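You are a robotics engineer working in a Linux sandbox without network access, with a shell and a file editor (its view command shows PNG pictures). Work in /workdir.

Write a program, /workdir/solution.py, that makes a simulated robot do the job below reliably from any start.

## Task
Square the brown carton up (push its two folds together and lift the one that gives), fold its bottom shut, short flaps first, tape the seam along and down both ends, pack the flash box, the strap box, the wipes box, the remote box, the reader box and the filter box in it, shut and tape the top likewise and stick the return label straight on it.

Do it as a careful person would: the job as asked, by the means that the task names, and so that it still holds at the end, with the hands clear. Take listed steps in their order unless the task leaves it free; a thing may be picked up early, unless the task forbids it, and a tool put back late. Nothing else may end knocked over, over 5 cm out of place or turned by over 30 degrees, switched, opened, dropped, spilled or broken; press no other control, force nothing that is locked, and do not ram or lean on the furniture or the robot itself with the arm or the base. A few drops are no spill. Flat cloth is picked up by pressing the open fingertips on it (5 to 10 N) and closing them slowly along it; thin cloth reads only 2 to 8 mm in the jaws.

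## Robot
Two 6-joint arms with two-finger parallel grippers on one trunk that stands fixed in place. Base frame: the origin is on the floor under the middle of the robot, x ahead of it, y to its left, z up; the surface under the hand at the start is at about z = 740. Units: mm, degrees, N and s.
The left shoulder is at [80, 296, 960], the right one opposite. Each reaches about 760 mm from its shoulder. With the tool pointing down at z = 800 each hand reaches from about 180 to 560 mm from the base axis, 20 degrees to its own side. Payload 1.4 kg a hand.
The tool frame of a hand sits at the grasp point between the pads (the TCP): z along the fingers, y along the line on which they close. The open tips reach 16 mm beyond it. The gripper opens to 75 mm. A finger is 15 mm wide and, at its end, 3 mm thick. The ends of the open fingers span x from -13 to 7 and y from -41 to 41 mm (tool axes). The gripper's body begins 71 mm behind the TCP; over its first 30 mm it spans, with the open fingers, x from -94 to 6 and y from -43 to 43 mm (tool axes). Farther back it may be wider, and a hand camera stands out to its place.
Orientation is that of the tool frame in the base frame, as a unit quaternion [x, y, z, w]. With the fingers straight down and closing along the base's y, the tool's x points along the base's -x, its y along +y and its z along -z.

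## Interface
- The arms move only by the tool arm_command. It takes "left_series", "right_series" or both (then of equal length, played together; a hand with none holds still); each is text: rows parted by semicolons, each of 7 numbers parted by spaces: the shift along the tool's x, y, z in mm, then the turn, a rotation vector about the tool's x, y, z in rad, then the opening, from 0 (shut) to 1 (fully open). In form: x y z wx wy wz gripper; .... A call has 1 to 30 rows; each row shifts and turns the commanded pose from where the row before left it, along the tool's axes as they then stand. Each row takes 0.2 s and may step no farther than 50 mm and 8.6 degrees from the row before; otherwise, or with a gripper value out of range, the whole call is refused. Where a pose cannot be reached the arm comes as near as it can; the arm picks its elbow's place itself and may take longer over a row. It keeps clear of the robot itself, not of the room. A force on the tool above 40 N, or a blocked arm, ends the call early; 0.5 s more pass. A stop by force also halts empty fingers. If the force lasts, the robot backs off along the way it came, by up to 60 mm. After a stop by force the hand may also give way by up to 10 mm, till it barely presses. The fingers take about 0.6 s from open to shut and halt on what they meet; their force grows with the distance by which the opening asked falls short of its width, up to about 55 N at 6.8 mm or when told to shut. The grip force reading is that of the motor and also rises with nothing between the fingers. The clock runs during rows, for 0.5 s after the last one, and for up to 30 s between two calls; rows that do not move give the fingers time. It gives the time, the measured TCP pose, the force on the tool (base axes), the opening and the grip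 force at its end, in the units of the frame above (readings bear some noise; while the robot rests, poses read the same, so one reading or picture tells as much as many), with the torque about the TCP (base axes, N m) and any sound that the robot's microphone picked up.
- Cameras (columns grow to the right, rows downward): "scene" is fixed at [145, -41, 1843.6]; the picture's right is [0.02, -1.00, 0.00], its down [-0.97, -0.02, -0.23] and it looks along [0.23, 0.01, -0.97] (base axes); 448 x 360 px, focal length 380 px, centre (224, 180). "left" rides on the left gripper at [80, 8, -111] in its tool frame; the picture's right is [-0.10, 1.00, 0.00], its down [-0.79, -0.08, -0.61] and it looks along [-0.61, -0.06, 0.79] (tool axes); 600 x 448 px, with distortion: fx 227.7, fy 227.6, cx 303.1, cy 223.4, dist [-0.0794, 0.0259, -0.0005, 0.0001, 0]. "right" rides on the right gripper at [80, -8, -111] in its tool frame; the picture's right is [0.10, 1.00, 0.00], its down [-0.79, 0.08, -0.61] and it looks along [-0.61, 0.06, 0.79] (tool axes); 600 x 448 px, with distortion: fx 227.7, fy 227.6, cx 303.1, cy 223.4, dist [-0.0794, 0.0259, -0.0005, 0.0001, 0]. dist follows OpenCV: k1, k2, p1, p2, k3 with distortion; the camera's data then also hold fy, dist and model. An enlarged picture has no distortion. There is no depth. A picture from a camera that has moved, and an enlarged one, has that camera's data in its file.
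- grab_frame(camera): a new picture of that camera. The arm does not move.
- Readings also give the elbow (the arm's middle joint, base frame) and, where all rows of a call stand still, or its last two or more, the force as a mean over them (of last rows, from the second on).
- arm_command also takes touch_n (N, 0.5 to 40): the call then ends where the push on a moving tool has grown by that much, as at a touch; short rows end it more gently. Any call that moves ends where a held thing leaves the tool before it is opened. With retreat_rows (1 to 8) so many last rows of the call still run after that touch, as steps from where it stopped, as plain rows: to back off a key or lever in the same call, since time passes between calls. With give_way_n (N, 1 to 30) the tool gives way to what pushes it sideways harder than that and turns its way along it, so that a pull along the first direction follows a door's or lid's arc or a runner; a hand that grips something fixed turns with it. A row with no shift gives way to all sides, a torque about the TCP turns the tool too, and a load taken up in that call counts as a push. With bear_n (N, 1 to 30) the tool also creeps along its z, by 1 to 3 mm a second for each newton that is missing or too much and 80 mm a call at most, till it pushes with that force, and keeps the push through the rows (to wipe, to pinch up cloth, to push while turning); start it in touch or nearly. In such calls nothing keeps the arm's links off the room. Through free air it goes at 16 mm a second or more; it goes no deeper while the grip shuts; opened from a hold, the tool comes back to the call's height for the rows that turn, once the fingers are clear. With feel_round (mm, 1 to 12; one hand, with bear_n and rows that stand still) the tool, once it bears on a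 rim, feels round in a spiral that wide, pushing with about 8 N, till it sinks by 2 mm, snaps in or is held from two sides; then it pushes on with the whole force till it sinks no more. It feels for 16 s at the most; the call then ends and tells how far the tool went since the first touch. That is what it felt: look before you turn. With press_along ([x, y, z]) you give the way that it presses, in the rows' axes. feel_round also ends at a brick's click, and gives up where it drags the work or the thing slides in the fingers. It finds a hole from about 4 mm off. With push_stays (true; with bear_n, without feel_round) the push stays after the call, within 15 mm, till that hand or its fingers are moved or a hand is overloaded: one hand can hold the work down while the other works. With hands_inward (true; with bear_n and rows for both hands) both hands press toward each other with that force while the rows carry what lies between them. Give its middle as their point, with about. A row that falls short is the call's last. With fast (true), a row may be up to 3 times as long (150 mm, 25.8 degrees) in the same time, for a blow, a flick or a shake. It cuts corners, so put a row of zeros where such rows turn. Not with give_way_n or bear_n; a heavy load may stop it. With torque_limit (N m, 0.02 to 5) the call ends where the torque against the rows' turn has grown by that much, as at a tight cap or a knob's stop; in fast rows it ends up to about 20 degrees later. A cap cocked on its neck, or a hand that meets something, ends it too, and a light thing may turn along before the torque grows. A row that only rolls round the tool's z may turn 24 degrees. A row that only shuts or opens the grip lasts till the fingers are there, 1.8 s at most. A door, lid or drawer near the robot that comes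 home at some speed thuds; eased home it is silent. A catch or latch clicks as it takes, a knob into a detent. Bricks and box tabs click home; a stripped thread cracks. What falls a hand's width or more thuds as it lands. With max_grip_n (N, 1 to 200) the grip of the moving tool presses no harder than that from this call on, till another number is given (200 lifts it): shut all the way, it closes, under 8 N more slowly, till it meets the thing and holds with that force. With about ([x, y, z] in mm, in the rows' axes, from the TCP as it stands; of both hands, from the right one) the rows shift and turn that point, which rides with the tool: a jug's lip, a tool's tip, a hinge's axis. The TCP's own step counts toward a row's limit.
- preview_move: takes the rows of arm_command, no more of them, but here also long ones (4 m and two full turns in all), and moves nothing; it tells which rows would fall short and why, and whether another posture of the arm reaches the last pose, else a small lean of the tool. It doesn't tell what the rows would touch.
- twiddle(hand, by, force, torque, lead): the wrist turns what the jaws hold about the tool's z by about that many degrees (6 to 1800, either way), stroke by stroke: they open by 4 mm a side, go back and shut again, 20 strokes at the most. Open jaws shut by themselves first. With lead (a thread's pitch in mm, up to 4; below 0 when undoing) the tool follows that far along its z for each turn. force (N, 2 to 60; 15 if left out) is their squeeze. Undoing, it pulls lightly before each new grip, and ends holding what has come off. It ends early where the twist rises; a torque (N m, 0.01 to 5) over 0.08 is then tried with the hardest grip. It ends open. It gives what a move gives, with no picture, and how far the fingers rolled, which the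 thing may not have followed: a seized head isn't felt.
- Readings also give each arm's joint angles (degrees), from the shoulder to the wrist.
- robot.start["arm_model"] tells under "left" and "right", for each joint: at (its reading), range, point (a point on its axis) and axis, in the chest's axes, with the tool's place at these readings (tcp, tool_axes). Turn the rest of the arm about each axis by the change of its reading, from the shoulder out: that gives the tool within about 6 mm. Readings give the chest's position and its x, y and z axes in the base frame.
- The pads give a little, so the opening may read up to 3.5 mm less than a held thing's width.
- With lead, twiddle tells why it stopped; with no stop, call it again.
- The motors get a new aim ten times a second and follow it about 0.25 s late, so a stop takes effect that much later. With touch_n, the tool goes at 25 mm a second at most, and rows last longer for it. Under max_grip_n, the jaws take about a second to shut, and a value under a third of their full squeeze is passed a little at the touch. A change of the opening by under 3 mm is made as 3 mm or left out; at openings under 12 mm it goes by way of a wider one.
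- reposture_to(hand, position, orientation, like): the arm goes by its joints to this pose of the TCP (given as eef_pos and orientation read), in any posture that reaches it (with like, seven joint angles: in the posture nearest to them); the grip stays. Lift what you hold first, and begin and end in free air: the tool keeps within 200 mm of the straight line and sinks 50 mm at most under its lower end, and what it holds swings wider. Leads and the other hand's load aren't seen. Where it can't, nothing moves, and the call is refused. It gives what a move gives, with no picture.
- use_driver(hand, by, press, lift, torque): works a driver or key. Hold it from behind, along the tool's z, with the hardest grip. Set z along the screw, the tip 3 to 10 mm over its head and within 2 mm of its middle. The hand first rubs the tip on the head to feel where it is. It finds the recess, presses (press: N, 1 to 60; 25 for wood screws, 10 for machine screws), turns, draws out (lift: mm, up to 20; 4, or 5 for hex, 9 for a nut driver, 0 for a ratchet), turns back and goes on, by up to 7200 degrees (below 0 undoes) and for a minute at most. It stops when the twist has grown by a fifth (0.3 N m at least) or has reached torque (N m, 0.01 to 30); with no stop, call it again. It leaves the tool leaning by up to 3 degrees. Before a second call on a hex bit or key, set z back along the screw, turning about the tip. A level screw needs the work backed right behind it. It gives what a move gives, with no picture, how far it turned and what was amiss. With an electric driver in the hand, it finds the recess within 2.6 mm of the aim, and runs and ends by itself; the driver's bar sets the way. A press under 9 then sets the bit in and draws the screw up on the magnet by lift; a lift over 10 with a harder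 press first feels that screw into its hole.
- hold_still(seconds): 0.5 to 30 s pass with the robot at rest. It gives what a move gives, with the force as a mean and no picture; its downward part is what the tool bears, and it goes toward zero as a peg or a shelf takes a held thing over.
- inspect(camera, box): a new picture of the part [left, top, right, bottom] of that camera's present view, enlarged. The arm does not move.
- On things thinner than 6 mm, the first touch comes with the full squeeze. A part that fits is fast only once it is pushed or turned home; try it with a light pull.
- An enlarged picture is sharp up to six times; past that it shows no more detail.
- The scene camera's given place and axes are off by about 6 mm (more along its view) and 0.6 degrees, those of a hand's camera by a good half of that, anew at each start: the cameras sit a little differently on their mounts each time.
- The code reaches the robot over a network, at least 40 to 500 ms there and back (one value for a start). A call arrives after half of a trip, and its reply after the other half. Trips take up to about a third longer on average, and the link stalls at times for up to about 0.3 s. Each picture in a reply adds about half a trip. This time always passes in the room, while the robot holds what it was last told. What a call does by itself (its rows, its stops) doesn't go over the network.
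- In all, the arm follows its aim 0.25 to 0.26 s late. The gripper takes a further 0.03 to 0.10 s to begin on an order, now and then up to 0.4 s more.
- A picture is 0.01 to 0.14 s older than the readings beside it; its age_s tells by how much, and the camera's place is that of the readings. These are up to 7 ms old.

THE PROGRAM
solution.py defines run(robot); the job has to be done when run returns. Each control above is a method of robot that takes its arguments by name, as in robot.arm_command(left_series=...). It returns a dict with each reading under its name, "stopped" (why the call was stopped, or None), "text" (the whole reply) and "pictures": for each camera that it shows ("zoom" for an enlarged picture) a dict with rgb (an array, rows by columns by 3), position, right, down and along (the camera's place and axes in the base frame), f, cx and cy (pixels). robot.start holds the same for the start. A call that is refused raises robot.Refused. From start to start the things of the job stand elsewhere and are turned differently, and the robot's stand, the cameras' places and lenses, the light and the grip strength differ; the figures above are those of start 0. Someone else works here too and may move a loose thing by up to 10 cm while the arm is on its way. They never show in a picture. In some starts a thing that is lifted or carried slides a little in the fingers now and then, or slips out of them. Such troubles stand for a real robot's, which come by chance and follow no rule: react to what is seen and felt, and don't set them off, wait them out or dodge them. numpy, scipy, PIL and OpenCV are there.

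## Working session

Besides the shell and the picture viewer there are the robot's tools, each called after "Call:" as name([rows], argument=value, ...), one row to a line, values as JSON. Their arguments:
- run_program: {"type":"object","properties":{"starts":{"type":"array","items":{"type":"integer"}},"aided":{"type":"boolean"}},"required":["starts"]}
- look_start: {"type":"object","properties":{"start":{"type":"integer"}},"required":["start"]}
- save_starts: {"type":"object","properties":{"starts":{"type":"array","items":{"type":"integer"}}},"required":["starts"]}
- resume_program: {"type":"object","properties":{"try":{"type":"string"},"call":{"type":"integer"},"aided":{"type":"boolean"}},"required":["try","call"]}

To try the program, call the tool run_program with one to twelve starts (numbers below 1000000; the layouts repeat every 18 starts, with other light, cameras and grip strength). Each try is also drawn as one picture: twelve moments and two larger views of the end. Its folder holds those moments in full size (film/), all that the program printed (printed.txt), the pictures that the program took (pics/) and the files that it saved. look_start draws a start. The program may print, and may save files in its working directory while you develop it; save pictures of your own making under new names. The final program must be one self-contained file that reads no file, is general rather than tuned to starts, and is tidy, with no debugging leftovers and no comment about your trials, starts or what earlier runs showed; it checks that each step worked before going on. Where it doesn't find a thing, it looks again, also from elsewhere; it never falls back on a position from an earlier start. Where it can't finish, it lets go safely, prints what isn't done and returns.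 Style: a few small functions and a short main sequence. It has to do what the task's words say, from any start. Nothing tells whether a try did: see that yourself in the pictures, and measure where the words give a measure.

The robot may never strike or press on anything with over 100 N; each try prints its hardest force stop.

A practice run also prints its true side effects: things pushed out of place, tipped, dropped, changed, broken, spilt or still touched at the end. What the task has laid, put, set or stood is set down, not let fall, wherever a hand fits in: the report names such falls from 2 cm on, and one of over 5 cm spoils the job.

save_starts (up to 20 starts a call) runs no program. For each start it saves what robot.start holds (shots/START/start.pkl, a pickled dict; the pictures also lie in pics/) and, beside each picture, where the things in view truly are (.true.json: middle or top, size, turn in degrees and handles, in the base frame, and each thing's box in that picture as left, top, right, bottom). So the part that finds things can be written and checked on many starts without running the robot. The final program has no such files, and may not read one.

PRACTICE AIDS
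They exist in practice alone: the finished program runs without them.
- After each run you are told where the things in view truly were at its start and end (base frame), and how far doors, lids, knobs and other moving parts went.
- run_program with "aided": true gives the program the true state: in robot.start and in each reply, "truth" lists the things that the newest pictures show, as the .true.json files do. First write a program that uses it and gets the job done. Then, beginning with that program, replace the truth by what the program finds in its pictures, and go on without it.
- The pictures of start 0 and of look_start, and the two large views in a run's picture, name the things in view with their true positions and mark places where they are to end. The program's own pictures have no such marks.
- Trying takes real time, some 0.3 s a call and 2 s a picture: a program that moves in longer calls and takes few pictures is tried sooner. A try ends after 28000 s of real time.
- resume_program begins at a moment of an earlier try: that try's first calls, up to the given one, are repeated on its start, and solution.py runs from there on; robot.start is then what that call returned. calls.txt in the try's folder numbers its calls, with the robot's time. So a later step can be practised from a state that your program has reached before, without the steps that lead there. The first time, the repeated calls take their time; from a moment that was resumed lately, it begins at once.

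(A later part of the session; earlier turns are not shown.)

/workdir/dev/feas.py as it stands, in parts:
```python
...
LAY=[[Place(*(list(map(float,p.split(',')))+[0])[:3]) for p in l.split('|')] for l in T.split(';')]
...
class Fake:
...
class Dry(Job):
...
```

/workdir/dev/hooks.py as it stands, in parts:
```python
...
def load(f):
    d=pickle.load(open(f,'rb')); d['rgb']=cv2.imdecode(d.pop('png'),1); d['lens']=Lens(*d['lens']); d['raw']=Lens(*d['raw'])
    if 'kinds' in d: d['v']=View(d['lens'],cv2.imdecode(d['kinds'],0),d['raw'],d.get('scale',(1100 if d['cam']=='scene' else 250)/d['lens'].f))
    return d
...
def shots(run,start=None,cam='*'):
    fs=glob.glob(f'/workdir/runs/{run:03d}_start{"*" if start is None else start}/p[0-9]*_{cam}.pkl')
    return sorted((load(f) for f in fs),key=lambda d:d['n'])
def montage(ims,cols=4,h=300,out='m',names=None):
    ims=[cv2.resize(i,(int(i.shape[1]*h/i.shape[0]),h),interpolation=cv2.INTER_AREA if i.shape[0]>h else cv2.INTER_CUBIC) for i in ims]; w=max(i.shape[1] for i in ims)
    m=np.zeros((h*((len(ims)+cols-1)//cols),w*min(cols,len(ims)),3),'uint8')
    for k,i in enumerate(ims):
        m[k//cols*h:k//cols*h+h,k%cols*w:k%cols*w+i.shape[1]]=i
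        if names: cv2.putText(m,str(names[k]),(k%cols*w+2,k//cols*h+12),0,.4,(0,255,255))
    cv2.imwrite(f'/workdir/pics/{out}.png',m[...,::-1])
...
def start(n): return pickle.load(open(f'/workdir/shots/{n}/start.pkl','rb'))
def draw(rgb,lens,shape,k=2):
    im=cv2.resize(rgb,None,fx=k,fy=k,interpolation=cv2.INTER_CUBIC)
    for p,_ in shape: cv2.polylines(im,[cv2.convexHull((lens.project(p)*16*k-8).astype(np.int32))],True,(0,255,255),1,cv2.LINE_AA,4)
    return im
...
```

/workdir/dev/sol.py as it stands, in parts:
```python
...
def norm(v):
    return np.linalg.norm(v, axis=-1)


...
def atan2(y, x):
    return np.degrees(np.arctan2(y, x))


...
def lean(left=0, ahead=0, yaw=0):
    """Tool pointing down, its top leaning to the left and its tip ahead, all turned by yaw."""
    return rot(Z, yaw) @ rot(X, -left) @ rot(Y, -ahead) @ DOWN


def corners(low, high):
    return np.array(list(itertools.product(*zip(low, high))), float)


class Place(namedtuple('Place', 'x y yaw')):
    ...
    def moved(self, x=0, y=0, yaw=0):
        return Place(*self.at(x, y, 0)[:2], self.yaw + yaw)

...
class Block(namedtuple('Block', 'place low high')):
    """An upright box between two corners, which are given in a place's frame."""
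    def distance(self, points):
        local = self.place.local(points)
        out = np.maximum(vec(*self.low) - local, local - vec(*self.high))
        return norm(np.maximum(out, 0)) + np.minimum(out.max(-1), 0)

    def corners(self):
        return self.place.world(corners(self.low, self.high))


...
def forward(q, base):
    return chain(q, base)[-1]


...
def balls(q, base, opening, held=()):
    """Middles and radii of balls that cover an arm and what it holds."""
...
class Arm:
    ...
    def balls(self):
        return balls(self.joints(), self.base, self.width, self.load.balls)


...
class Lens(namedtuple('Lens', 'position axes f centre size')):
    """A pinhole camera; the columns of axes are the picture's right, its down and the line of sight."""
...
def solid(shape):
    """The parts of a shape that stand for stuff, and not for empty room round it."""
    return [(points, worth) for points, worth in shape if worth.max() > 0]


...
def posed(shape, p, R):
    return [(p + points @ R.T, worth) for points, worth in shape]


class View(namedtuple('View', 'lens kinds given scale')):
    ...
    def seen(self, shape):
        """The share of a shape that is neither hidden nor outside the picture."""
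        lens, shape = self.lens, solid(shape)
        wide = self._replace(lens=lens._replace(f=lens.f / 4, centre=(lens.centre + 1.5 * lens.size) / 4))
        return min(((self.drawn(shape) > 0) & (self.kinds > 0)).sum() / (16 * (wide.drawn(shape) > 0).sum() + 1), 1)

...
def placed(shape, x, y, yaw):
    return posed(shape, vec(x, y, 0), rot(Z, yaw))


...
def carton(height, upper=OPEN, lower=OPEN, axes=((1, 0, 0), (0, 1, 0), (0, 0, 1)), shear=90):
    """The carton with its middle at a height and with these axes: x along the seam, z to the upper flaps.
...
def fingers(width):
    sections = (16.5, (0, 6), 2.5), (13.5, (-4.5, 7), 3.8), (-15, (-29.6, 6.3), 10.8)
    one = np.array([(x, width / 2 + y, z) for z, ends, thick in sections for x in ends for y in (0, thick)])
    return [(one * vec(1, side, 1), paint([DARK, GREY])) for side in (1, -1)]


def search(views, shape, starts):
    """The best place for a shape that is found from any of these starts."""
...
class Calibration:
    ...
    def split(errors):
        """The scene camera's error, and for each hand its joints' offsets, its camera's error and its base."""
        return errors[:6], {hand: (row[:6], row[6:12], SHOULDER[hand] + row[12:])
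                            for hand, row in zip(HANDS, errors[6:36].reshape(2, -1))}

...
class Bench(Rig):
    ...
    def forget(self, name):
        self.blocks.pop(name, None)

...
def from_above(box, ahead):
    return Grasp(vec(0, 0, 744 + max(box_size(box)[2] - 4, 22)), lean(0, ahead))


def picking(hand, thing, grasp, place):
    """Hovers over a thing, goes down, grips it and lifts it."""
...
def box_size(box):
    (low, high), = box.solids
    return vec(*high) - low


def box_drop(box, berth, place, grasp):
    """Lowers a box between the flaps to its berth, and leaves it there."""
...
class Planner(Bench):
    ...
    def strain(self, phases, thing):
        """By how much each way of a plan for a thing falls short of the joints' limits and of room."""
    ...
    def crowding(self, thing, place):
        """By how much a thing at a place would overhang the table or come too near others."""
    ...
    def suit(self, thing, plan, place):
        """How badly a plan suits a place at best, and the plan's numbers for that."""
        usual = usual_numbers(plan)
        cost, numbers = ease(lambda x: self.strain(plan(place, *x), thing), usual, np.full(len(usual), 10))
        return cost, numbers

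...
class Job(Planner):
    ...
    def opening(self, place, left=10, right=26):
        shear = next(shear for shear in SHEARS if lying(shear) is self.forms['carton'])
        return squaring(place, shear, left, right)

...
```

```bash
cd /workdir; cat > /tmp/t.py <<'E'
import sys,re,glob; sys.path.insert(0,'/workdir/dev'); from hooks import *
B=Block(ORIGIN,(-300,-420,0),(150,420,890)); rows=[]
for f in glob.glob('/workdir/runs/*/log.txt'):
    for l in open(f):
        m=re.search(r' ([lr]) p\[.* w([\d.]+) q\[([^]]*)\]',l)
        if not m: continue
        q=vec(*m[3].split()); h=LEFT if m[1]=='l' else RIGHT
        if len(q)!=6: continue
        c,r=balls(q,SHOULDER[h],float(m[2])); g=B.distance(c)-r; k=g.argmin()
        if g[k]<30: rows.append((round(g[k]),int(k),tuple(c[k].round().astype(int).tolist()),f.split('/')[3],l.split()[2],'REF' if "robot's body" in l else ''))
rows.sort(); seen=set()
for r in rows:
    key=(r[1],tuple(np.round(np.array(r[2])/25)),r[5])
    if key in seen: continue
    seen.add(key); print(*r)
E
python3 /tmp/t.py | head -30; python3 - <<'E'
import sys; sys.path.insert(0,'/workdir/dev'); from hooks import *
st=start(0); p=st['pictures']['scene']; L=Lens.of(p)
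im=draw(p['rgb'],L,[(corners((0,-420,890),(150,420,890)),0),(corners((0,-420,740),(150,420,740)),0)],2)
cv2.imwrite('/workdir/pics/m.png',im[380:,:,::-1])
E
```

```text
5 12 (174, 217, 894) 108_start1 square/approach 
9 12 (179, -182, 876) 108_start2 square/approach 
10 12 (179, 23, 897) 104_start11 tape_top/seal 
11 12 (176, -65, 906) 108_start0 tape_top/seal 
11 12 (177, -185, 907) 108_start2 square/steer 
13 12 (182, 211, 899) 108_start1 square/approach 
23 21 (195, -419, 869) 092_start45 calibrate/finger_shots/travel 
24 12 (194, 210, 885) 108_start1 square 
29 9 (201, 409, 916) 092_start39 calibrate/finger_shots/travel 
29 12 (178, -183, 931) 108_start2 square/approach 
29 12 (183, -65, 926) 108_start0 tape_top/seal 
29 12 (192, 23, 915) 104_start11 tape_top/seal 
29 22 (197, -446, 884) 093_start11 calibrate/finger_shots/travel 
30 12 (188, 276, 922) 108_start1 approach/hover/travel 
```

View /workdir/pics/m.png

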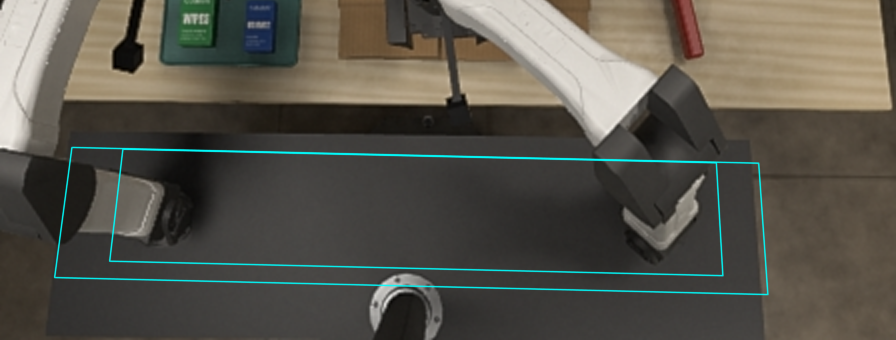

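```bash
cd /workdir; tools/ed <<'E'
sub(("(168, 420, 890)","(178, 420, 872)"))
E
tools/feas | sed 's/; turn_bottom [-0-9,]*;/;/; s/; shift [-0-9,]*$//'
```

```text
0 t900 cpu15 turn_gun 306,-439,-100; (0.0 [10. 26.])moved; lay_out 410,-90,0; shut_bottom 301,-58,-92 !x:7,links
1 t898 cpu18 turn_gun 256,-302,-81; (0.0 [11. 26.])moved; lay_out 402,15,1; shut_bottom 279,91,-86 !x:6,links; pack3 400,35,0 !lj:-10,j3*
2 t910 cpu16 turn_gun 333,-393,-101; (0.0 [10. 26.])moved; lay_out 410,-46,0; shut_bottom 316,-26,-91 !x:8,links; pack2 400,-8,0 !lj:-10,j2*; pack3 400,-8,0 !lj:-16,j2*
3 t912 cpu17 turn_gun 330,-448,59; (55.5 [11. 26.])moved; lay_out 445,52,1; square 452,80,1 !rc:-4,tape gun
4 t909 cpu16 turn_gun 315,-384,-81; (0.0 [10. 26.])moved; lay_out 442,-73,-0
5 t936 cpu18 turn_gun 274,-384,-100; (0.0 [10. 26.])moved; lay_out 364,-31,3; shut_bottom 326,-4,-90 !x:9,links; pack2 400,-2,0 !lj:-18,j2*; pack3 400,-2,0 !lj:-24,j2
6 t906 cpu16 turn_gun 420,-460,-119; (0.1 [10. 29.])moved; lay_out 407,-119,-2; shut_bottom 335,-1,-90 !x:10,links
7 t896 cpu16 turn_gun 282,-267,-82; (0.0 [11. 26.])moved; lay_out 427,58,-0
8 t908 cpu15 turn_gun 285,-319,-80; (0.0 [10. 26.])moved; lay_out 410,8,0
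9 t921 cpu16 turn_gun 400,-572,66; (0.0 [11. 24.])moved; lay_out 528,-51,9
10 t888 cpu16 turn_gun 350,-431,54; (0.0 [10. 26.]); lay_out 433,104,19; stand_up 308,1,-90 !lj:-1,j2; shut_bottom 308,1,-90 !x:6,links
11 t924 cpu18 turn_gun 431,-427,66; (0.1 [15. 27.])moved; lay_out 450,81,0
12 t906 cpu14 turn_gun 376,-558,65; (0.0 [10. 26.])moved; lay_out 410,-40,0
13 t899 cpu16 turn_gun 268,-316,-80; (0.0 [10. 26.])moved; lay_out 410,22,0; shut_bottom 302,64,-87 !x:7,links
14 t913 cpu17 turn_gun 487,-382,-109; (0.0 [10. 28.])moved; lay_out 455,-41,-1
15 t903 cpu15 turn_gun 242,-422,89 !rc:-14,label feeder; (5.4 [17. 20.])moved; lay_out 409,19,-6; shut_bottom 333,23,-89 !x:10,links; tape_bottom 450,23,-22 !rc:-14,label feeder; pack2 400,23,0 !lj:-11,j3; pack3 400,23,0 !lj:-19,j2*; tape_top 450,23,-22 !rc:-14,label feeder; shift 403,22,24; return_gun 403,22,24 !rc:-14,label feeder
16 t910 cpu16 turn_gun 332,-574,69; (0.0 [10. 24.])moved; lay_out 457,-50,8
17 t899 cpu17 turn_gun 247,-469,63; (0.0 [10. 26.])moved; lay_out 410,56,0; shut_bottom 299,57,-88 !x:6,links
```

```bash
cd /workdir; cat > /tmp/l2.py <<'E'
import sys; sys.path.insert(0,'/tmp'); from l import *
import feas; feas.name='x'
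for n in (2,5,15):
    f=Fake(start(0)); j=Dry(Spy(f)); j.layout=LAY[n]; j.worst={}
    for _,step,*a in STEPS[:1]: step(j,*a)
    j.forget('carton')
    for k in (2,3):
        box=BOXES[k]; p=j.places[box.name]
        plan=lambda place, ahead=12: picking(LEFT, box, from_above(box, ahead), place)
        c,x=j.suit(box,plan,p); print(n,box.name,vec(*p),round(c,1),vec(*x),why(j,plan(p,*x),box))
        print('    ',[(a,round(norm(j.strain(plan(p,a),box)))) for a in range(-20,31,5)])
E
python3 /tmp/l2.py
```

```text
2 wipes box [304.2 356.2   1. ] 0.2 [6.4] left slack[128.  93.  33.  47.  87. 107.]; trunk 8 way,ball((2), (12))
     [(-20, 0), (-15, 0), (-10, 0), (-5, 0), (0, 0), (5, 0), (10, 5), (15, 10), (20, 16), (25, 23), (30, 30)]
2 remote box [297.8 266.1   1. ] 0.3 [3.8] left slack[133.  93.  33.  45.  87. 110.]; trunk 8 way,ball((2), (12))
     [(-20, 0), (-15, 0), (-10, 0), (-5, 0), (0, 0), (5, 2), (10, 9), (15, 14), (20, 20), (25, 27), (30, 34)]
5 wipes box [290. 369.   0.] 0.5 [1.8] left slack[126.  95.  35.  43.  88. 104.]; trunk 8 way,ball((2), (12))
     [(-20, 0), (-15, 0), (-10, 0), (-5, 0), (0, 0), (5, 5), (10, 12), (15, 18), (20, 24), (25, 30), (30, 36)]
5 remote box [282. 279.   0.] 0.8 [-0.9] left slack[136.  95.  33.  41.  88. 114.]; tray 8 way,ball((2), (15)); trunk 8 way,ball((2), (12))
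     [(-20, 0), (-15, 0), (-10, 0), (-5, 0), (0, 1), (5, 9), (10, 15), (15, 20), (20, 27), (25, 35), (30, 42)]
15 wipes box [284.6 419.5  -2. ] 0.7 [0.4] left slack[116.  94.  39.  41.  88.  92.]; trunk 8 way,ball((2), (12))
     [(-20, 0), (-15, 0), (-10, 0), (-5, 0), (0, 0), (5, 7), (10, 13), (15, 14), (20, 15), (25, 18), (30, 19)]
15 remote box [273.5 329.8  -2. ] 1.1 [-2.9] left slack[134.  96.  33.  39.  88. 110.]; tray 8 way,ball((2), (15)); trunk 8 way,ball((2), (12))
     [(-20, 0), (-15, 0), (-10, 0), (-5, 0), (0, 4), (5, 10), (10, 15), (15, 20), (20, 27), (25, 36), (30, 46)]
```

```bash
cd /workdir; tools/ed <<'E'
sub(("self.places['tray'].y - 352, 60), 0)","self.places['tray'].y - 352, 90), 0)"))
fn('box_drop','''def box_drop(box, berth, place, grasp):
    """Lowers a box between the flaps to its berth, and leaves it there."""
    def ways(grip):
        return [Way(place.at(along - back, berth.across * share, z),
                    lean(-np.sign(berth.across) * berth.aside * share, max(ahead, (z - 845) / 5), place.yaw), grip,
                    ZERO, ZERO)
                for back, share, z in ((3, 0, 985), (3, 0, 865), (3, .3, 835), (0, 1, max(level + 12, 812)), (0, 1, level))]

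    length, width, height = box_size(box)
    taken, up = atan2(grasp.R[0, 2], -grasp.R[2, 2]), grasp.p[2] - 744
    ahead = np.clip(berth.ahead, taken - 8, taken + 14)
    along = berth.along + grasp.p[0] - (up - height / 2) * sin(ahead - taken)
    level = berth.floor + up + 6 + length / 4 * abs(sin(ahead - taken))
    return (dict(left=ways(0)[:1]), dict(step=10, left=ways(0)[1:]), dict(left=ways(width + 8)[-1:]),
            dict(left=ways(width + 8)[-2::-1]))
''')
E
cat > /tmp/l2.py <<'E'
import sys; sys.path.insert(0,'/tmp'); from l import *
import feas; feas.name='x'
for n in (3,15):
    f=Fake(start(0)); j=Dry(Spy(f)); j.layout=LAY[n]; j.worst={}
    for _,step,*a in STEPS[:3]: step(j,*a)
    p=j.places['carton']; c,x=j.suit(FLAT,j.opening,p); print(n,vec(*j.places['tape gun']),vec(*p),round(c,1),vec(*x),why(j,j.opening(p,*x),FLAT),j.crowding(FLAT,p))
    print([(y,round(j.suit(FLAT,j.opening,p.moved(0,y))[0])) for y in range(-20,50,10)])
    g=j.places['tape gun']; print(why(j,picking(RIGHT,GUN,FROM_BEHIND,g),GUN),j.crowding(GUN,g))
E
python3 /tmp/l2.py; cd dev; (python3 feas.py 1 2 > /tmp/f1 &  python3 feas.py 5 15 > /tmp/f2; wait); cat /tmp/f1 /tmp/f2
```

```text
3 [ 339.9 -434.1   61.4] [530.  59.  11.] 7.3 [ 9.5 19.9] left slack[115.  68.  54.  18.  43.  98.]; flash box 4 way,ball((15), (7)); right slack[106.  50.   9.  33.  43.  86.]; label feeder 3 way,ball((2), (10)); tape gun 8 way,ball((2), (12)) [0. 0. 0. 0. 0. 0. 0. 0. 0. 0. 0.]
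[(-20, 149), (-10, 45), (0, 7), (10, 32), (20, 86), (30, 201), (40, 742)]
right slack[106.  87.  43.  42.  73.  32.] [7.  0.  0.  1.3 0.  0.  0.  0.  0.  0.  0. ]
15 [ 241.9 -421.8   88.9] [409.4  18.6  -6. ] 5.4 [17.5 19.9] left slack[118.  75.  47.  19.  41.  96.]; tray 7 way,ball((2), (17)); strap box 5 way,ball((2), (7)); reader box 5 way,ball((2), (7)); right slack[99. 85. 27. 62. 48. 66.]; tape gun 8 way,ball((2), (12)) [0.  0.  0.  0.  0.  0.  0.  0.  0.  0.  3.1]
[(-20, 0), (-10, 0), (0, 5), (10, 24), (20, 94), (30, 153), (40, 195)]
right slack[97. 95. 28. 36. 77. 69.]; label feeder -4 way,ball((2), (17)); trunk 4 way,ball((2), (21)) [4.7 0.  4.5 0.  0.  0.  0.  0.  0.  0.  0. ]
1 t898 cpu16 turn_gun 256,-302,-81; (0.0 [11. 26.])moved; lay_out 402,15,1; shut_bottom 279,91,-86 !x:6,links; turn_bottom 437,73,-20; shift 402,34,24
2 t907 cpu16 turn_gun 333,-393,-101; (0.0 [10. 26.])moved; lay_out 410,-46,0; shut_bottom 316,-26,-91 !x:8,links; turn_bottom 444,-6,-22; shift 404,-8,24
5 t933 cpu17 turn_gun 274,-384,-100; (0.0 [10. 26.])moved; lay_out 364,-31,3; shut_bottom 326,-4,-90 !x:9,links; turn_bottom 421,35,-13; shift 404,-2,24
15 t906 cpu16 turn_gun 242,-422,89 !rc:-14,label feeder; (5.4 [17. 20.])moved; lay_out 409,19,-6; shut_bottom 333,23,-89 !x:10,links; turn_bottom 450,23,-22; tape_bottom 450,23,-22 !rc:-14,label feeder; tape_top 450,23,-22 !rc:-14,label feeder; shift 403,22,24; return_gun 403,22,24 !rc:-14,label feeder
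```

```bash
cd /workdir; tools/ed <<'E'
sub(("max_nfev=15, ftol=.01)","max_nfev=40, ftol=.001)"),
("for x in (-50, 0, 50) for y in (-140, -70, 0)","for x in (-50, 0, 60, 130, 220) for y in (-140, -70, 0)"))
E
tools/feas | sed 's/; turn_bottom [-0-9,]*;/;/; s/; shift [-0-9,]*$//'
```

```text
0 t901 cpu17 turn_gun 306,-439,-100; (0.0 [10. 26.])moved; lay_out 410,-90,0; shut_bottom 301,-58,-92 !x:7,links
1 t899 cpu20 turn_gun 256,-301,-81; (0.0 [11. 26.])moved; lay_out 402,15,1; shut_bottom 279,91,-86 !x:6,links
2 t910 cpu16 turn_gun 333,-393,-101; (0.0 [10. 26.])moved; lay_out 410,-46,0; shut_bottom 316,-22,-91 !x:7,links
3 t913 cpu16 turn_gun 340,-434,61; (7.5 [12. 20.])moved; lay_out 531,59,11
4 t912 cpu14 turn_gun 315,-384,-81; (0.0 [10. 26.])moved; lay_out 442,-73,-0
5 t933 cpu18 turn_gun 274,-384,-100; (0.0 [10. 26.])moved; lay_out 366,-32,3; shut_bottom 326,-3,-90 !x:9,links
6 t915 cpu16 turn_gun 420,-460,-119; (0.0 [10. 29.])moved; lay_out 407,-119,-3; shut_bottom 335,-1,-90 !x:10,links
7 t899 cpu17 turn_gun 342,-458,64; (0.3 [16. 30.])moved; lay_out 410,61,-5
8 t914 cpu16 turn_gun 285,-319,-80; (0.0 [10. 26.])moved; lay_out 410,8,0
9 t919 cpu21 turn_gun 400,-572,66; (0.0 [11. 24.])moved; lay_out 529,-51,9
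10 t888 cpu16 turn_gun 410,-421,68; (0.8 [10. 13.]); lay_out 433,104,19; stand_up 308,1,-90 !lj:0,j2; shut_bottom 308,1,-90 !x:6,links
11 t918 cpu17 turn_gun 480,-398,77; (1.5 [16. 29.])moved; lay_out 456,104,2
12 t907 cpu14 turn_gun 376,-558,65; (0.0 [10. 26.])moved; lay_out 410,-40,0
13 t900 cpu13 turn_gun 268,-316,-80; (0.0 [10. 26.])moved; lay_out 410,22,0; shut_bottom 302,63,-87 !x:7,links
14 t923 cpu16 turn_gun 449,-545,69; (0.4 [10. 25.])moved; lay_out 453,-40,0
15 t901 cpu16 turn_gun 504,-322,-80; (0.1 [15. 26.])moved; lay_out 404,12,1; shut_bottom 282,90,-86 !x:6,links
16 t912 cpu18 turn_gun 332,-574,69; (0.0 [10. 24.])moved; lay_out 459,-47,7
17 t889 cpu16 turn_gun 553,-215,-79; (0.0 [10. 26.])moved; lay_out 410,56,0; shut_bottom 299,58,-88 !x:6,links
```

Call:
run_program(starts=[1,9], aided=true)

```text
start 1: the program ran to its end; ended at 1322 s after 751 calls; force stops 0; side effects: none; picture: runs/110_start1/film.png
truly, at the start (base frame, mm): brown carton middle [300.0, 104.0, 742.0], turned -57.0 degrees; flash box middle [505.0, 409.0, 764.0], turned -94.0 degrees; brown carton inside top [263.0, 79.0, 818.0], turned -57.0 degrees; strap box middle [498.0, 320.0, 760.0], turned -94.0 degrees; wipes box middle [301.0, 425.0, 758.0], turned -94.0 degrees; remote box middle [286.0, 336.0, 757.0], turned -94.0 degrees; reader box middle [388.0, 328.0, 755.0], turned -94.0 degrees; filter box middle [400.0, 417.0, 754.0], turned -94.0 degrees; return label middle [478.0, -452.0, 815.0], turned -93.0 degrees; brown carton back bottom flap middle [308.0, -71.0, 751.0], turned to 0.0 degrees (shut 90.0, open 0.0); brown carton front bottom flap middle [226.0, 55.0, 742.0], turned to 0.0 degrees (shut 90.0, open 0.0); brown carton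 back wall middle [382.0, -22.0, 751.0], turned to 178.0 degrees (shut 90.0, open 0.0); loan tray middle [397.0, 374.0, 746.0], turned -94.0 degrees; brown carton left bottom flap middle [210.0, 87.0, 748.0], turned to 0.0 degrees (shut 90.0, open 0.0); brown carton left wall middle [281.0, 133.0, 748.0], turned to 2.0 degrees (shut 90.0, open 0.0); brown carton left top flap middle [352.0, 179.0, 748.0], turned to 0.0 degrees (shut 90.0, open 0.0)
truly, at the end (base frame, mm): brown carton middle [390.0, 114.0, 792.0], turned 14.0 degrees; return label middle [404.0, 10.0, 846.0], turned -75.0 degrees; loan tray middle [397.0, 374.0, 746.0], turned -94.0 degrees; label feeder middle [503.0, -453.0, 777.0], turned -93.0 degrees; red tape gun middle [372.0, -204.0, 769.0], turned 5.0 degrees
truly, parts that move: brown carton back bottom flap turns from 90 (shut) to 0 (open) degrees: 0 at the start, 0 to 90.3 on the way, 90 at the end; brown carton front bottom flap turns from 90 (shut) to 0 (open) degrees: 0 at the start, 0 to 90.3 on the way, 90 at the end; brown carton back wall turns from 90 (shut) to 0 (open) degrees: 178 at the start, 45 to 178 on the way, 89 at the end; brown carton left bottom flap turns from 90 (shut) to 0 (open) degrees: 0 at the start, 0 to 143.5 on the way, 89.7 at the end; brown carton left wall turns from 90 (shut) to 0 (open) degrees: 2 at the start, 2 to 109 on the way, 91 at the end; brown carton left top flap turns from 90 (shut) to 0 (open) degrees: 0 at the start, -7 to 109.1 on the way, 89.7 at the end; brown carton back top flap turns from 90 (shut) to 0 (open) degrees: 0 at the start, -1.8 to 91.2 on the way, 90 at the end; brown carton front top flap turns from 90 (shut) to 0 (open) degrees: 0 at the start, -3.7 to 90.3 on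 the way, 89.3 at the end

start 9: the program ran to its end; ended at 621 s after 332 calls; force stops 0; side effects: none; picture: runs/110_start9/film.png
truly, at the start (base frame, mm): brown carton middle [542.0, 69.0, 742.0], turned -105.0 degrees; flash box middle [675.0, 360.0, 764.0], turned -88.0 degrees; brown carton inside top [499.0, 81.0, 818.0], turned -105.0 degrees; strap box middle [678.0, 270.0, 760.0], turned -88.0 degrees; wipes box middle [470.0, 352.0, 758.0], turned -88.0 degrees; remote box middle [465.0, 262.0, 757.0], turned -88.0 degrees; reader box middle [568.0, 266.0, 755.0], turned -88.0 degrees; filter box middle [570.0, 356.0, 754.0], turned -88.0 degrees; return label middle [607.0, -470.0, 815.0], turned -84.0 degrees; brown carton back bottom flap middle [418.0, -53.0, 751.0], turned to 0.0 degrees (shut 90.0, open 0.0); brown carton right bottom flap middle [412.0, -87.0, 744.0], turned to -0.0 degrees (shut 90.0, open 0.0); brown carton back wall middle [503.0, -76.0, 751.0], turned to 178.0 degrees (shut 90.0, open 0.0); brown carton front bottom flap middle [457.0, 92.0, 742.0], turned to 0.0 degrees (shut 90.0, open 0.0); brown carton left bottom flap middle [469.0, 125.0, 748.0], turned to 0.0 degrees (shut 90.0, open 0.0); brown carton back top flap middle [589.0, -99.0, 751.0], turned to 0.0 degrees (shut 90.0, open 0.0); brown carton left wall middle [551.0, 103.0, 748.0], turned to 2.0 degrees (shut 90.0, open 0.0)
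truly, at the end (base frame, mm): brown carton middle [458.0, -221.0, 866.0], turned 12.0 degrees; flash box middle [675.0, 360.0, 764.0], turned -88.0 degrees; brown carton inside top [443.0, -145.0, 911.0], turned 12.0 degrees; strap box middle [678.0, 270.0, 760.0], turned -88.0 degrees; wipes box middle [470.0, 352.0, 758.0], turned -88.0 degrees; remote box middle [465.0, 262.0, 757.0], turned -88.0 degrees; reader box middle [568.0, 266.0, 755.0], turned -88.0 degrees; filter box middle [570.0, 356.0, 754.0], turned -88.0 degrees; return label middle [607.0, -470.0, 815.0], turned -84.0 degrees; red tape gun middle [410.0, -469.0, 769.0], turned 59.0 degrees; brown carton left wall middle [336.0, -167.0, 866.0], turned to 87.4 degrees (shut 90.0, open 0.0); brown carton left bottom flap middle [374.0, -161.0, 914.0], turned to 89.5 degrees (shut 90.0, open 0.0); brown carton front bottom flap middle [452.0, -191.0, 940.0], turned to 53.1 degrees (shut 90.0, open 0.0); brown carton left top flap middle [336.0, -167.0, 782.0], turned to 0.0 degrees (shut 90.0, open 0.0); brown carton front top flap middle [458.0, -219.0, 778.0], turned to 1.8 degrees (shut 90.0, open 0.0)
truly, parts that move: brown carton back bottom flap turns from 90 (shut) to 0 (open) degrees: 0 at the start, -0.4 to 4.7 on the way, 4.6 at the end; brown carton right bottom flap turns from 90 (shut) to 0 (open) degrees: -0 at the start, -0 to 142.4 on the way, 88.8 at the end; brown carton back wall turns from 90 (shut) to 0 (open) degrees: 178 at the start, 45 to 178 on the way, 92.6 at the end; brown carton front bottom flap turns from 90 (shut) to 0 (open) degrees: 0 at the start, 0 to 90.3 on the way, 53.1 at the end; brown carton left bottom flap turns from 90 (shut) to 0 (open) degrees: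 0 at the start, 0 to 144.5 on the way, 89.5 at the end; brown carton back top flap turns from 90 (shut) to 0 (open) degrees: 0 at the start, -1.6 to 0.1 on the way, -0.8 at the end; brown carton left wall turns from 90 (shut) to 0 (open) degrees: 2 at the start, 2 to 109.9 on the way, 87.4 at the end; brown carton left top flap turns from 90 (shut) to 0 (open) degrees: 0 at the start, 0 to 0 on the way, 0 at the end
```

```bash
cd /workdir; N=14 tools/sm 110; tools/ll 1 '=== turn_gun' 52 | cut -c1-130
```

```text
== 110_start1 last: stick_label call 751 t=1321.5 cpu 94 wall 1667 | 1.06 rej 5
== 110_start9 last: turn_bottom call 267 t=488.3 cpu 43 wall 566 | 0.91 rej 5
 after turn_bottom: FAIL do:1417 < seal:1644 < tape_bottom:1722 a hand was stopped
 after turn_bottom: FAIL do:1417 < seal:1644 < tape_bottom:1722 a hand was stopped
 after turn_bottom: LIMIT approach/hover/travel right -37 [-14.6 62.6 13.3 125.4 -53.3 -34.2]
 after turn_bottom: FAIL travel:425 < hover:1433 < approach:1446 < seal:1644 < tape_bottom:1722 the right arm was stopped on its way
 after turn_bottom: LIMIT withdraw/rest/travel right -30 [-15.5 64.1 10.1 118.3 -52.3 -33.5]
 after turn_bottom: LIMIT approach/hover/travel right -37 [-14.5 62.7 13.1 125.4 -53.3 -34.1]
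 after turn_bottom: FAIL travel:425 < hover:1433 < approach:1446 < seal:1644 < tape_bottom:1722 the right arm was stopped on its way
 after turn_bottom: LIMIT withdraw/rest/travel right -30 [-15.4 64.2 10. 118.3 -52.3 -33.4]
 after turn_bottom: EXC travel:425 < hover:1433 < approach:1446 < seal:1644 < tape_bottom:1722 < attempt:1753 sol.Failed: the right arm was stopped on its way
=== turn_gun call 143 t=206.9 cpu 29 wall 246
@144 lay_out/find carton [331.8 39.2 33.8] off[-8 -2.2 1.8]
@145 lay_out/approach/find carton [332.8 39.2 33.8] off[-7 -2.2 1.8]
@151 lay_out/approach/find carton [333.3 41.2 31.5] off[-6.5 -0.2 -0.5]
#152 t=220.6 lay_out/approach l p[268.4 143.6 830.5] e[-2.2 0.2 0.5] F[-0.2 0.5 -0.5] w0.0 
#152 t=220.6 lay_out/approach r p[394.2 -61.5 824.4] e[-1.7 -0.4 -5.6] F[0.7 -0.7 -0.3] w0.0 
#153 t=223.8 lay_out/approach l p[271.1 142.6 766.7] e[0.6 -0.8 1.7] F[-0.1 0.2 -0.4] w0.0 
#153 t=223.8 lay_out/approach r p[396.6 -61 767.5] e[0.6 0.1 2.5] F[-1.2 0.4 0.3] w0.0 
#158 t=227.7 lay_out l p[272.4 144 748.5] e[1.8 0.5 1.5] F[1.5 -0.5 8.4] w0.0 
#158 t=227.7 lay_out r p[397.1 -59.6 750.1] e[1.1 1.5 3.1] F[2.4 -0.5 8.6] w0.0 
#159 t=232.8 lay_out l p[392 133.4 758.1] e[-4.1 -0.1 -1.9] F[-2.7 0.6 0.3] w0.0 
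#159 t=232.8 lay_out r p[389.1 -103.5 758.5] e[-11.2 2.8 -1.5] F[-0.2 -0.2 -0.1] w0.0 
#160 t=234.4 lay_out l p[393.9 132.9 826.7] e[-2.2 -0.7 -3.3] F[-1.8 0.5 -0.4] w0.0 
#160 t=234.4 lay_out r p[397.7 -102.8 825.9] e[-2.6 3.6 -4.1] F[-0.8 0.2 -0.7] w0.0 
@160 lay_out carton [398.2 13.6 1] off[10.5 -5.4 2]
@164 lay_out/find carton [380.2 17.6 1] off[-7.5 -1.4 2]
=== lay_out call 165 t=243.9 cpu 32 wall 292
@166 square/find carton [380.2 17.6 1] off[-7.5 -1.4 2]
@167 square/approach/find carton [380.2 17.6 1] off[-7.5 -1.4 2]
@173 square/approach/find carton [378.2 15.6 0] off[-9.5 -3.4 1]
#174 t=254.7 square/approach l p[367.1 209.9 831.3] e[-1 1.3 1.3] F[-1.1 -0.6 -1] w0.0 
#174 t=254.7 square/approach r p[367.1 -182.1 828.3] e[-1 2.3 -0.4] F[0.8 0 -1] w35.0 
#175 t=259.5 square/approach l p[367.8 209 740.7] e[-0.4 1.4 0.7] F[-1 0.6 6.1] w0.0 
#175 t=259.5 square/approach r p[365.7 -182.5 740.3] e[-2.5 1.9 0.3] F[-1.5 -1.7 5.4] w34.7 
#180 t=262.4 square/steer r p[365.5 -183.1 746.1] e[-2.7 1.3 -1.8] F[-0.9 0.3 -0.3] w35.0 
#181 t=263.2 square/steer r p[365.6 -182.2 747.6] e[-2.5 2.2 -2.2] F[-1.1 0.4 -0.6] w35.0 
#182 t=264.0 square/steer r p[368.1 -176.8 748.5] e[-0 -0.4 -1.2] F[-0.1 0.5 1.1] w35.0 
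#183 t=264.8 square/steer r p[367 -170.4 749.4] e[-1.2 1 -0.3] F[-0.2 -1.1 -0.3] w35.0 
#184 t=265.5 square/steer r p[367.3 -170 749] e[-0.9 1.4 0.8] F[0.2 -0.4 -0.6] w35.0 
#185 t=266.3 square/steer r p[367.3 -169.4 748] e[-0.9 2 0.9] F[-0.1 -0.4 1.1] w35.0 
#186 t=267.1 square/steer r p[368.5 -164.8 748.5] e[0.4 0.6 1.4] F[0.3 -1.1 -1.6] w35.0 
#187 t=273.7 square l p[364.8 201.2 741] e[-3.3 -0.4 1] F[0 5.2 5.5] w0.0 
#187 t=273.7 square r p[369.4 -93.7 873.3] e[1.2 8.6 6.7] F[1.5 -3.2 1.6] w35.0 
#188 t=278.6 square l p[365 201.8 740.6] e[-3.2 0.2 0.6] F[-0.3 2.7 4.7] w0.0 
#188 t=278.6 square r p[367.4 6.9 889.3] e[-0.8 1.9 -2.4] F[1.1 0.2 10.3] w34.4 
#189 t=283.0 square l p[363.9 140 773.4] e[-4.2 -8.6 3.4] F[-0.3 0.5 -0.5] w0.0 
#189 t=283.0 square r p[363.3 -50.5 883.7] e[-4.9 1.9 -7.6] F[-0.3 0.4 9.6] w34.4 
#190 t=286.8 square l p[368.3 312.4 930.7] e[0.2 -3.2 0.7] F[-1.1 -0.2 -1.2] w0.0 
#191 t=290.2 square r p[365.1 15.8 850.9] e[-3.1 -13.7 3.2] F[-2.3 -4.5 12.1] w35.0 
#193 t=297.9 square r p[368 -75.6 945.3] e[-0.2 2.8 -3.2] F[-0.3 -0.4 0] w35.0 
@193 square carton [385.4 45.4 0] 
@198 square/expect/find carton [379.1 12.3 -0] in[340 16 818] -90.0
=== square call 199 t=307.3 cpu 37 wall 376
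@200 stand_up/find carton [378.6 12.8 -0] in[340 16 818] -90.0
@201 stand_up/tip/find carton [378.6 12.8 -0.3] in[340 16 818] -90.0
@202 tip/approach/find carton [378.6 12.8 -0.3] in[340 16 818] -90.0
@208 tip/approach/find carton [378.6 12.8 -0.3] lw=89 in[340 16 818] -90.0
#209 t=319.3 stand_up/tip/approach l p[370.4 164.9 904.3] e[1.1 0.5 -0.7] F[0.7 0.5 -0.2] w0.0 
#209 t=319.3 stand_up/tip/approach r p[367 -136.9 903.5] e[-1 1.8 -1.5] F[0.1 -0.8 0.2] w0.0 
#210 t=322.6 stand_up/tip/approach l p[369.8 145.6 841.3] e[0.6 -0.7 1.3] F[1.3 0.7 0.3] w0.0 
#210 t=322.6 stand_up/tip/approach r p[368.1 -118.1 840.5] e[0 2.6 0.5] F[-0.7 -0.4 0.7] w0.0 
#215 t=326.9 stand_up/tip l p[368.3 122.8 839.1] e[-0.8 -1.5 -0.9] F[-0.4 9.2 -1] w0.0 
```

View /workdir/runs/110_start9/film.png

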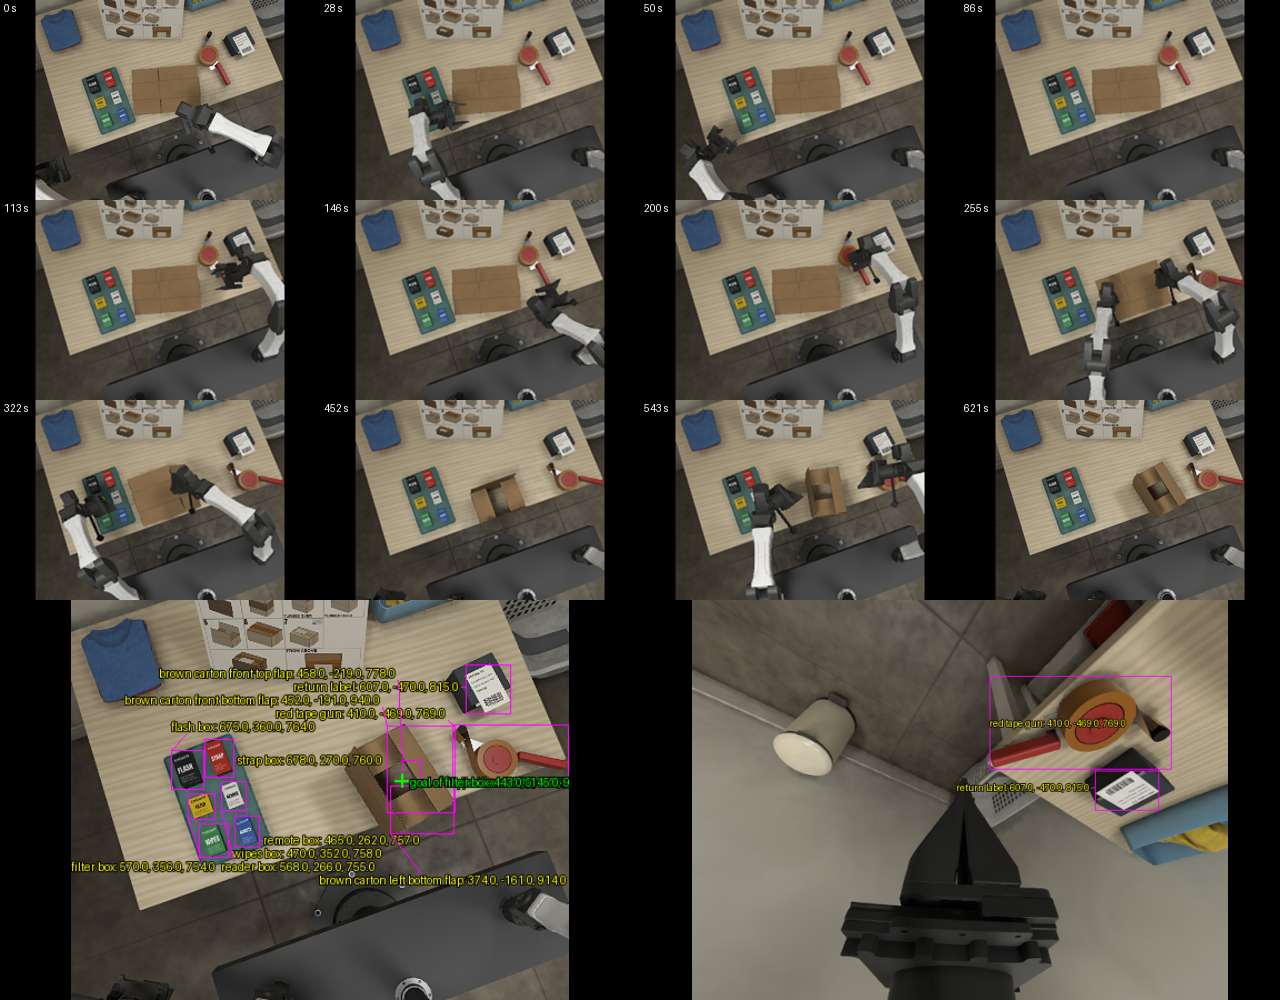

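```bash
cd /workdir; V=xxx Q=1 W=200 tools/ll 9 '=== shut_bottom' 52
```

```text
=== shut_bottom call 248 t=452.0 cpu 41 wall 522
@249 turn_bottom/swivel/find carton [427.3 -29.2 -89.4] in[433 -24 911] -89.0
@250 swivel/approach/find carton [428.3 -29.2 -89.4] in[433 -24 911] -89.0
#251 t=461.1 approach/hover/travel l p[507.1 -41.6 1030.3] e[2.7 1.7 1.6] F[-0.6 1.1 -0.6] w50.2 q[-26 52 26 68 46 48] 
@254 swivel/approach/find carton [427.3 -29.2 -88.4] lbf=87 lw=89 rbf=86 in[433 -24 911] -89.0
#255 t=464.4 turn_bottom/swivel/approach l p[504.7 -41.4 1024.7] e[1 0.5 -4] F[3.6 -0.5 1.1] w50.2 q[-26 49 32 65 46 47] 
#256 t=467.5 turn_bottom/swivel/approach l p[506.4 -41.2 964.5] e[2.7 0.7 -4.2] F[3.1 -1.5 0.8] w50.2 q[-26 44 55 47 46 47] 
#260 t=471.3 turn_bottom/swivel l p[506.2 -42.2 964.3] e[2.5 -0.3 -4.4] F[0.2 0.1 0] w2.6 q[-26 44 56 46 46 47] 
#261 t=477.3 turn_bottom/swivel l p[522 59.2 965] e[1.7 -0.6 -3.7] F[1.8 -0.6 0] w2.6 q[-29 16 102 6 -6 -6] 
#262 t=478.9 turn_bottom/swivel l p[523 60.7 964.9] e[2.7 1 -3.8] F[-0.1 -0.1 -0.6] w50.4 q[-29 16 102 6 -6 -6] 
#263 t=480.6 turn_bottom/swivel l p[522.9 60.1 1022.1] e[2.6 0.3 -6.6] F[-0.6 0.2 0.1] w50.4 q[-29 15 91 19 -6 -6] 
@263 turn_bottom/swivel carton [478.5 -5.5 -21.5] 
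#264 t=485.4 withdraw/rest/travel l p[173.2 494.4 971.6] e[4.1 3 -2.2] F[1.2 0.5 -0.4] w0.0 q[59 -8 110 70 -1 -2] 
@266 turn_bottom/swivel/find carton [475.5 -6.5 -22.5] lbf=87 lw=87 rbf=86 in[479 -2 911] -22.0
=== turn_bottom call 267 t=488.3 cpu 43 wall 566
@268 tape_bottom/seal/find carton [476 -6.5 -23] in[479 -2 911] -22.0
@269 seal/approach/find carton [475.5 -6.5 -23] in[479 -2 911] -22.0
#270 t=493.9 approach/hover/travel l p[509.2 109.2 1031.5] e[2.3 3.5 -0.5] F[1.3 1.1 0.7] w0.0 q[-4 45 46 72 53 -20] 
#271 t=497.1 approach/hover/travel r p[418.3 -108.8 1032.4] e[1.7 -1.8 0.4] F[1 -0.2 0.6] w0.0 q[7 0 111 25 -44 49] 
@275 seal/approach/find carton [471 -2.5 -22.5] lbf=87 lw=87 rbf=86 in[479 -2 911] -22.0
#276 t=501.2 tape_bottom/seal/approach l p[503.2 112 1025.9] e[1.9 2 -6.1] F[4 0.2 1.2] w0.0 q[-4 44 49 71 53 -20] 
#276 t=501.2 tape_bottom/seal/approach r p[416 -103.5 1031.5] e[3 -0.1 -0.5] F[0.9 0.5 -0.6] w0.0 q[8 0 111 24 -44 49] 
#277 t=504.9 tape_bottom/seal/approach l p[490.1 78.4 980.1] e[3.3 3.6 -2.9] F[2.4 0.4 1.4] w0.0 q[-8 37 72 49 52 -28] 
#277 t=504.9 tape_bottom/seal/approach r p[427.3 -70.1 981.4] e[-0.2 -1.8 -1.6] F[-0.8 -1.5 -0.2] w0.0 q[13 6 117 9 -40 54] 
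#282 t=512.7 tape_bottom/seal l p[441.9 31.4 889.3] e[-2.9 11.1 -29.2] F[0.5 0.2 -0.5] w0.0 q[-17 34 96 23 44 -38] 
#282 t=512.7 tape_bottom/seal r p[462.2 -17.1 906.6] e[-7.3 -3.3 -11.9] F[-0.7 0.3 3.8] w0.0 q[20 23 112 -4 -35 59] 
#283 t=515.6 tape_bottom/seal l p[425.5 24.9 852.3] e[-3.2 25 -66.7] F[-1.1 -0.6 -0.7] w0.0 q[-18 40 93 27 44 -32] 
FAIL do:1417 < seal:1644 < tape_bottom:1722 a hand was stopped
>> bbf=5 fbf=90 lbf=90 lw=87 rbf=90 in[459 -68 911] -9.0
#285 t=517.7 recover l p[427.2 26.6 850.2] e[1.9 0.5 0.8] F[-1.2 0.5 0.4] w9.9 q[-18 40 93 27 45 -31] 
#286 t=520.5 recover l p[428.3 44.9 970.9] e[2.9 0.4 -5.5] F[-0.3 0.3 -0.2] w9.9 q[-16 32 77 54 45 -28] 
#287 t=521.6 recover r p[465.3 -15.4 910.1] e[1.1 4.8 8] F[0.5 1.8 3.5] w9.9 q[20 23 112 -4 -35 59] 
#288 t=524.3 recover r p[455.2 -35.5 1023.7] e[0.1 2.1 -3.9] F[-0.5 -0.2 -1.2] w9.9 q[18 12 97 24 -36 58] 
#289 t=528.1 withdraw/rest/travel l p[177.3 493 972.3] e[8.2 1.7 -1.6] F[0.4 -0.7 -1.2] w0.0 q[59 -7 109 70 0 -2] 
#290 t=531.9 withdraw/rest/travel r p[179.1 -494.6 969.6] e[1.4 -0.1 2] F[0.5 -1.1 1.2] w0.0 q[-60 -8 110 67 -3 -2] 
@293 tape_bottom/seal/find carton [446.9 -79.6 -10.5] fbf=52 in[455 -76 911] -10.0
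@294 seal/approach/find carton [447.9 -79.1 -10.5] fbf=52 in[455 -76 911] -10.0
#295 t=539.0 approach/hover/travel l p[456.2 41.5 1029.5] e[2 4.3 -2.5] F[-1.9 0.5 -0.7] w0.0 q[-15 18 91 30 42 -51] 
#296 t=542.2 approach/hover/travel r p[410.5 -190 1034.5] e[-1.6 -0.1 2.5] F[1 -1.1 0.3] w0.0 q[-8 12 93 58 -57 12] 
@300 seal/approach/find carton [447.4 -75.1 -12] bbf=5 fbf=52 lbf=89 lw=87 rbf=88 in[455 -76 911] -10.0
#301 t=546.5 tape_bottom/seal/approach l p[458.3 42.7 1030.7] e[1.6 1.7 -1.3] F[-0.3 -0.1 -0.2] w0.0 q[-14 19 89 32 43 -49] 
#301 t=546.5 tape_bottom/seal/approach r p[409.5 -184.5 1033.6] e[0.8 0.4 1.6] F[2.3 -1.2 0.6] w0.0 q[-7 11 96 54 -57 16] 
#302 t=550.1 tape_bottom/seal/approach l p[451.4 6 985.7] e[2.6 2.1 2.7] F[-0.4 -0.8 -0.8] w0.0 q[-20 21 97 18 40 -54] 
#302 t=550.1 tape_bottom/seal/approach r p[417.1 -149.2 984.1] e[0.5 -1.4 1.1] F[-0.9 0.5 -0.3] w0.0 q[-1 11 107 34 -54 25] 
#307 t=557.9 tape_bottom/seal l p[408.3 -40.7 880.9] e[-9.1 16.8 -37.6] F[-0.3 0.1 0.7] w0.0 q[-29 28 110 2 31 -62] 
#307 t=557.9 tape_bottom/seal r p[441.4 -89.4 910.2] e[-6.6 -2.9 -8.3] F[0.3 -0.4 4] w0.0 q[9 22 110 14 -49 37] 
#308 t=561.1 tape_bottom/seal l p[384.5 -46.8 839.3] e[-20.9 33.6 -79.7] F[-0.8 0.4 0.1] w0.0 q[-31 34 107 5 34 -58] 
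FAIL do:1417 < seal:1644 < tape_bottom:1722 a hand was stopped
>> bbf=5 fbf=90 lbf=90 lw=87 rbf=90 in[449 -135 911] 13.0
#310 t=563.4 recover l p[385 -45.1 836.5] e[1.1 0.4 -0.1] F[-1.9 1 -0.2] w9.9 q[-31 34 107 5 34 -58] 
#311 t=566.1 recover l p[382 -27.3 959.2] e[0.3 0.7 -5] F[0.4 -0.1 -0.6] w9.9 q[-29 21 97 31 34 -56] 
#312 t=567.3 recover r p[445.6 -91.4 912.3] e[2.1 1.6 7.3] F[-1.3 0.6 1.8] w9.9 q[8 22 110 13 -49 37] 
```

```bash
cd /workdir; cat > /tmp/v.py <<'E'
import sys; sys.path.insert(0,'/workdir/dev'); from hooks import *
S={d['n']:d for d in shots(110,9)}
ims=[];names=[]
for n in (279,280,281):
    d=S[n]; sh=solid(placed(carton(UPSIDE_DOWN,HALF_SHUT).shape,471,-2.5,-22.5))
    job=pickle.load(open('/workdir/runs/110_start9/s_turn_bottom.pk','rb'))['job']
    for h in HANDS: sh+=posed(fingers(0),*forward(d['arms'][h]['joints'],job.arms[h].base))
    ims+=[draw(np.clip(d['rgb']*1.5,0,255).astype('uint8'),d['lens'],sh,1)]; names+=[f"{n} {d['cam']}"]
montage(ims,3,380,names=names)
E
python3 /tmp/v.py; grep CAL runs/110_start9/log.txt; ls runs/110_start9/pics | wc -l; sed -n '278,286p' runs/110_start9/calls.txt | cut -c1-160
```

```text
CAL 0.91 108 3427 [-1.1 3.2 12.6 -0.1 0.5 -0.5] [-0. 0.2 0.3 0.7 0.4 1.5] [2.1 0.8 -1.2] [-1.2 0.3 4.9] [0.6 0.1 -0.6 4.8 2.7 2.5] [1.8 0.8 7.7] [7.4 -3.4 -1.3] cpu 9
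292
278 506.2 s hold_still
279 506.4 s inspect
280 506.9 s inspect
281 507.4 s inspect
282 512.7 s arm_command
283 515.6 s arm_command
284 515.8 s grab_frame
285 517.7 s arm_command
286 520.5 s arm_command
```

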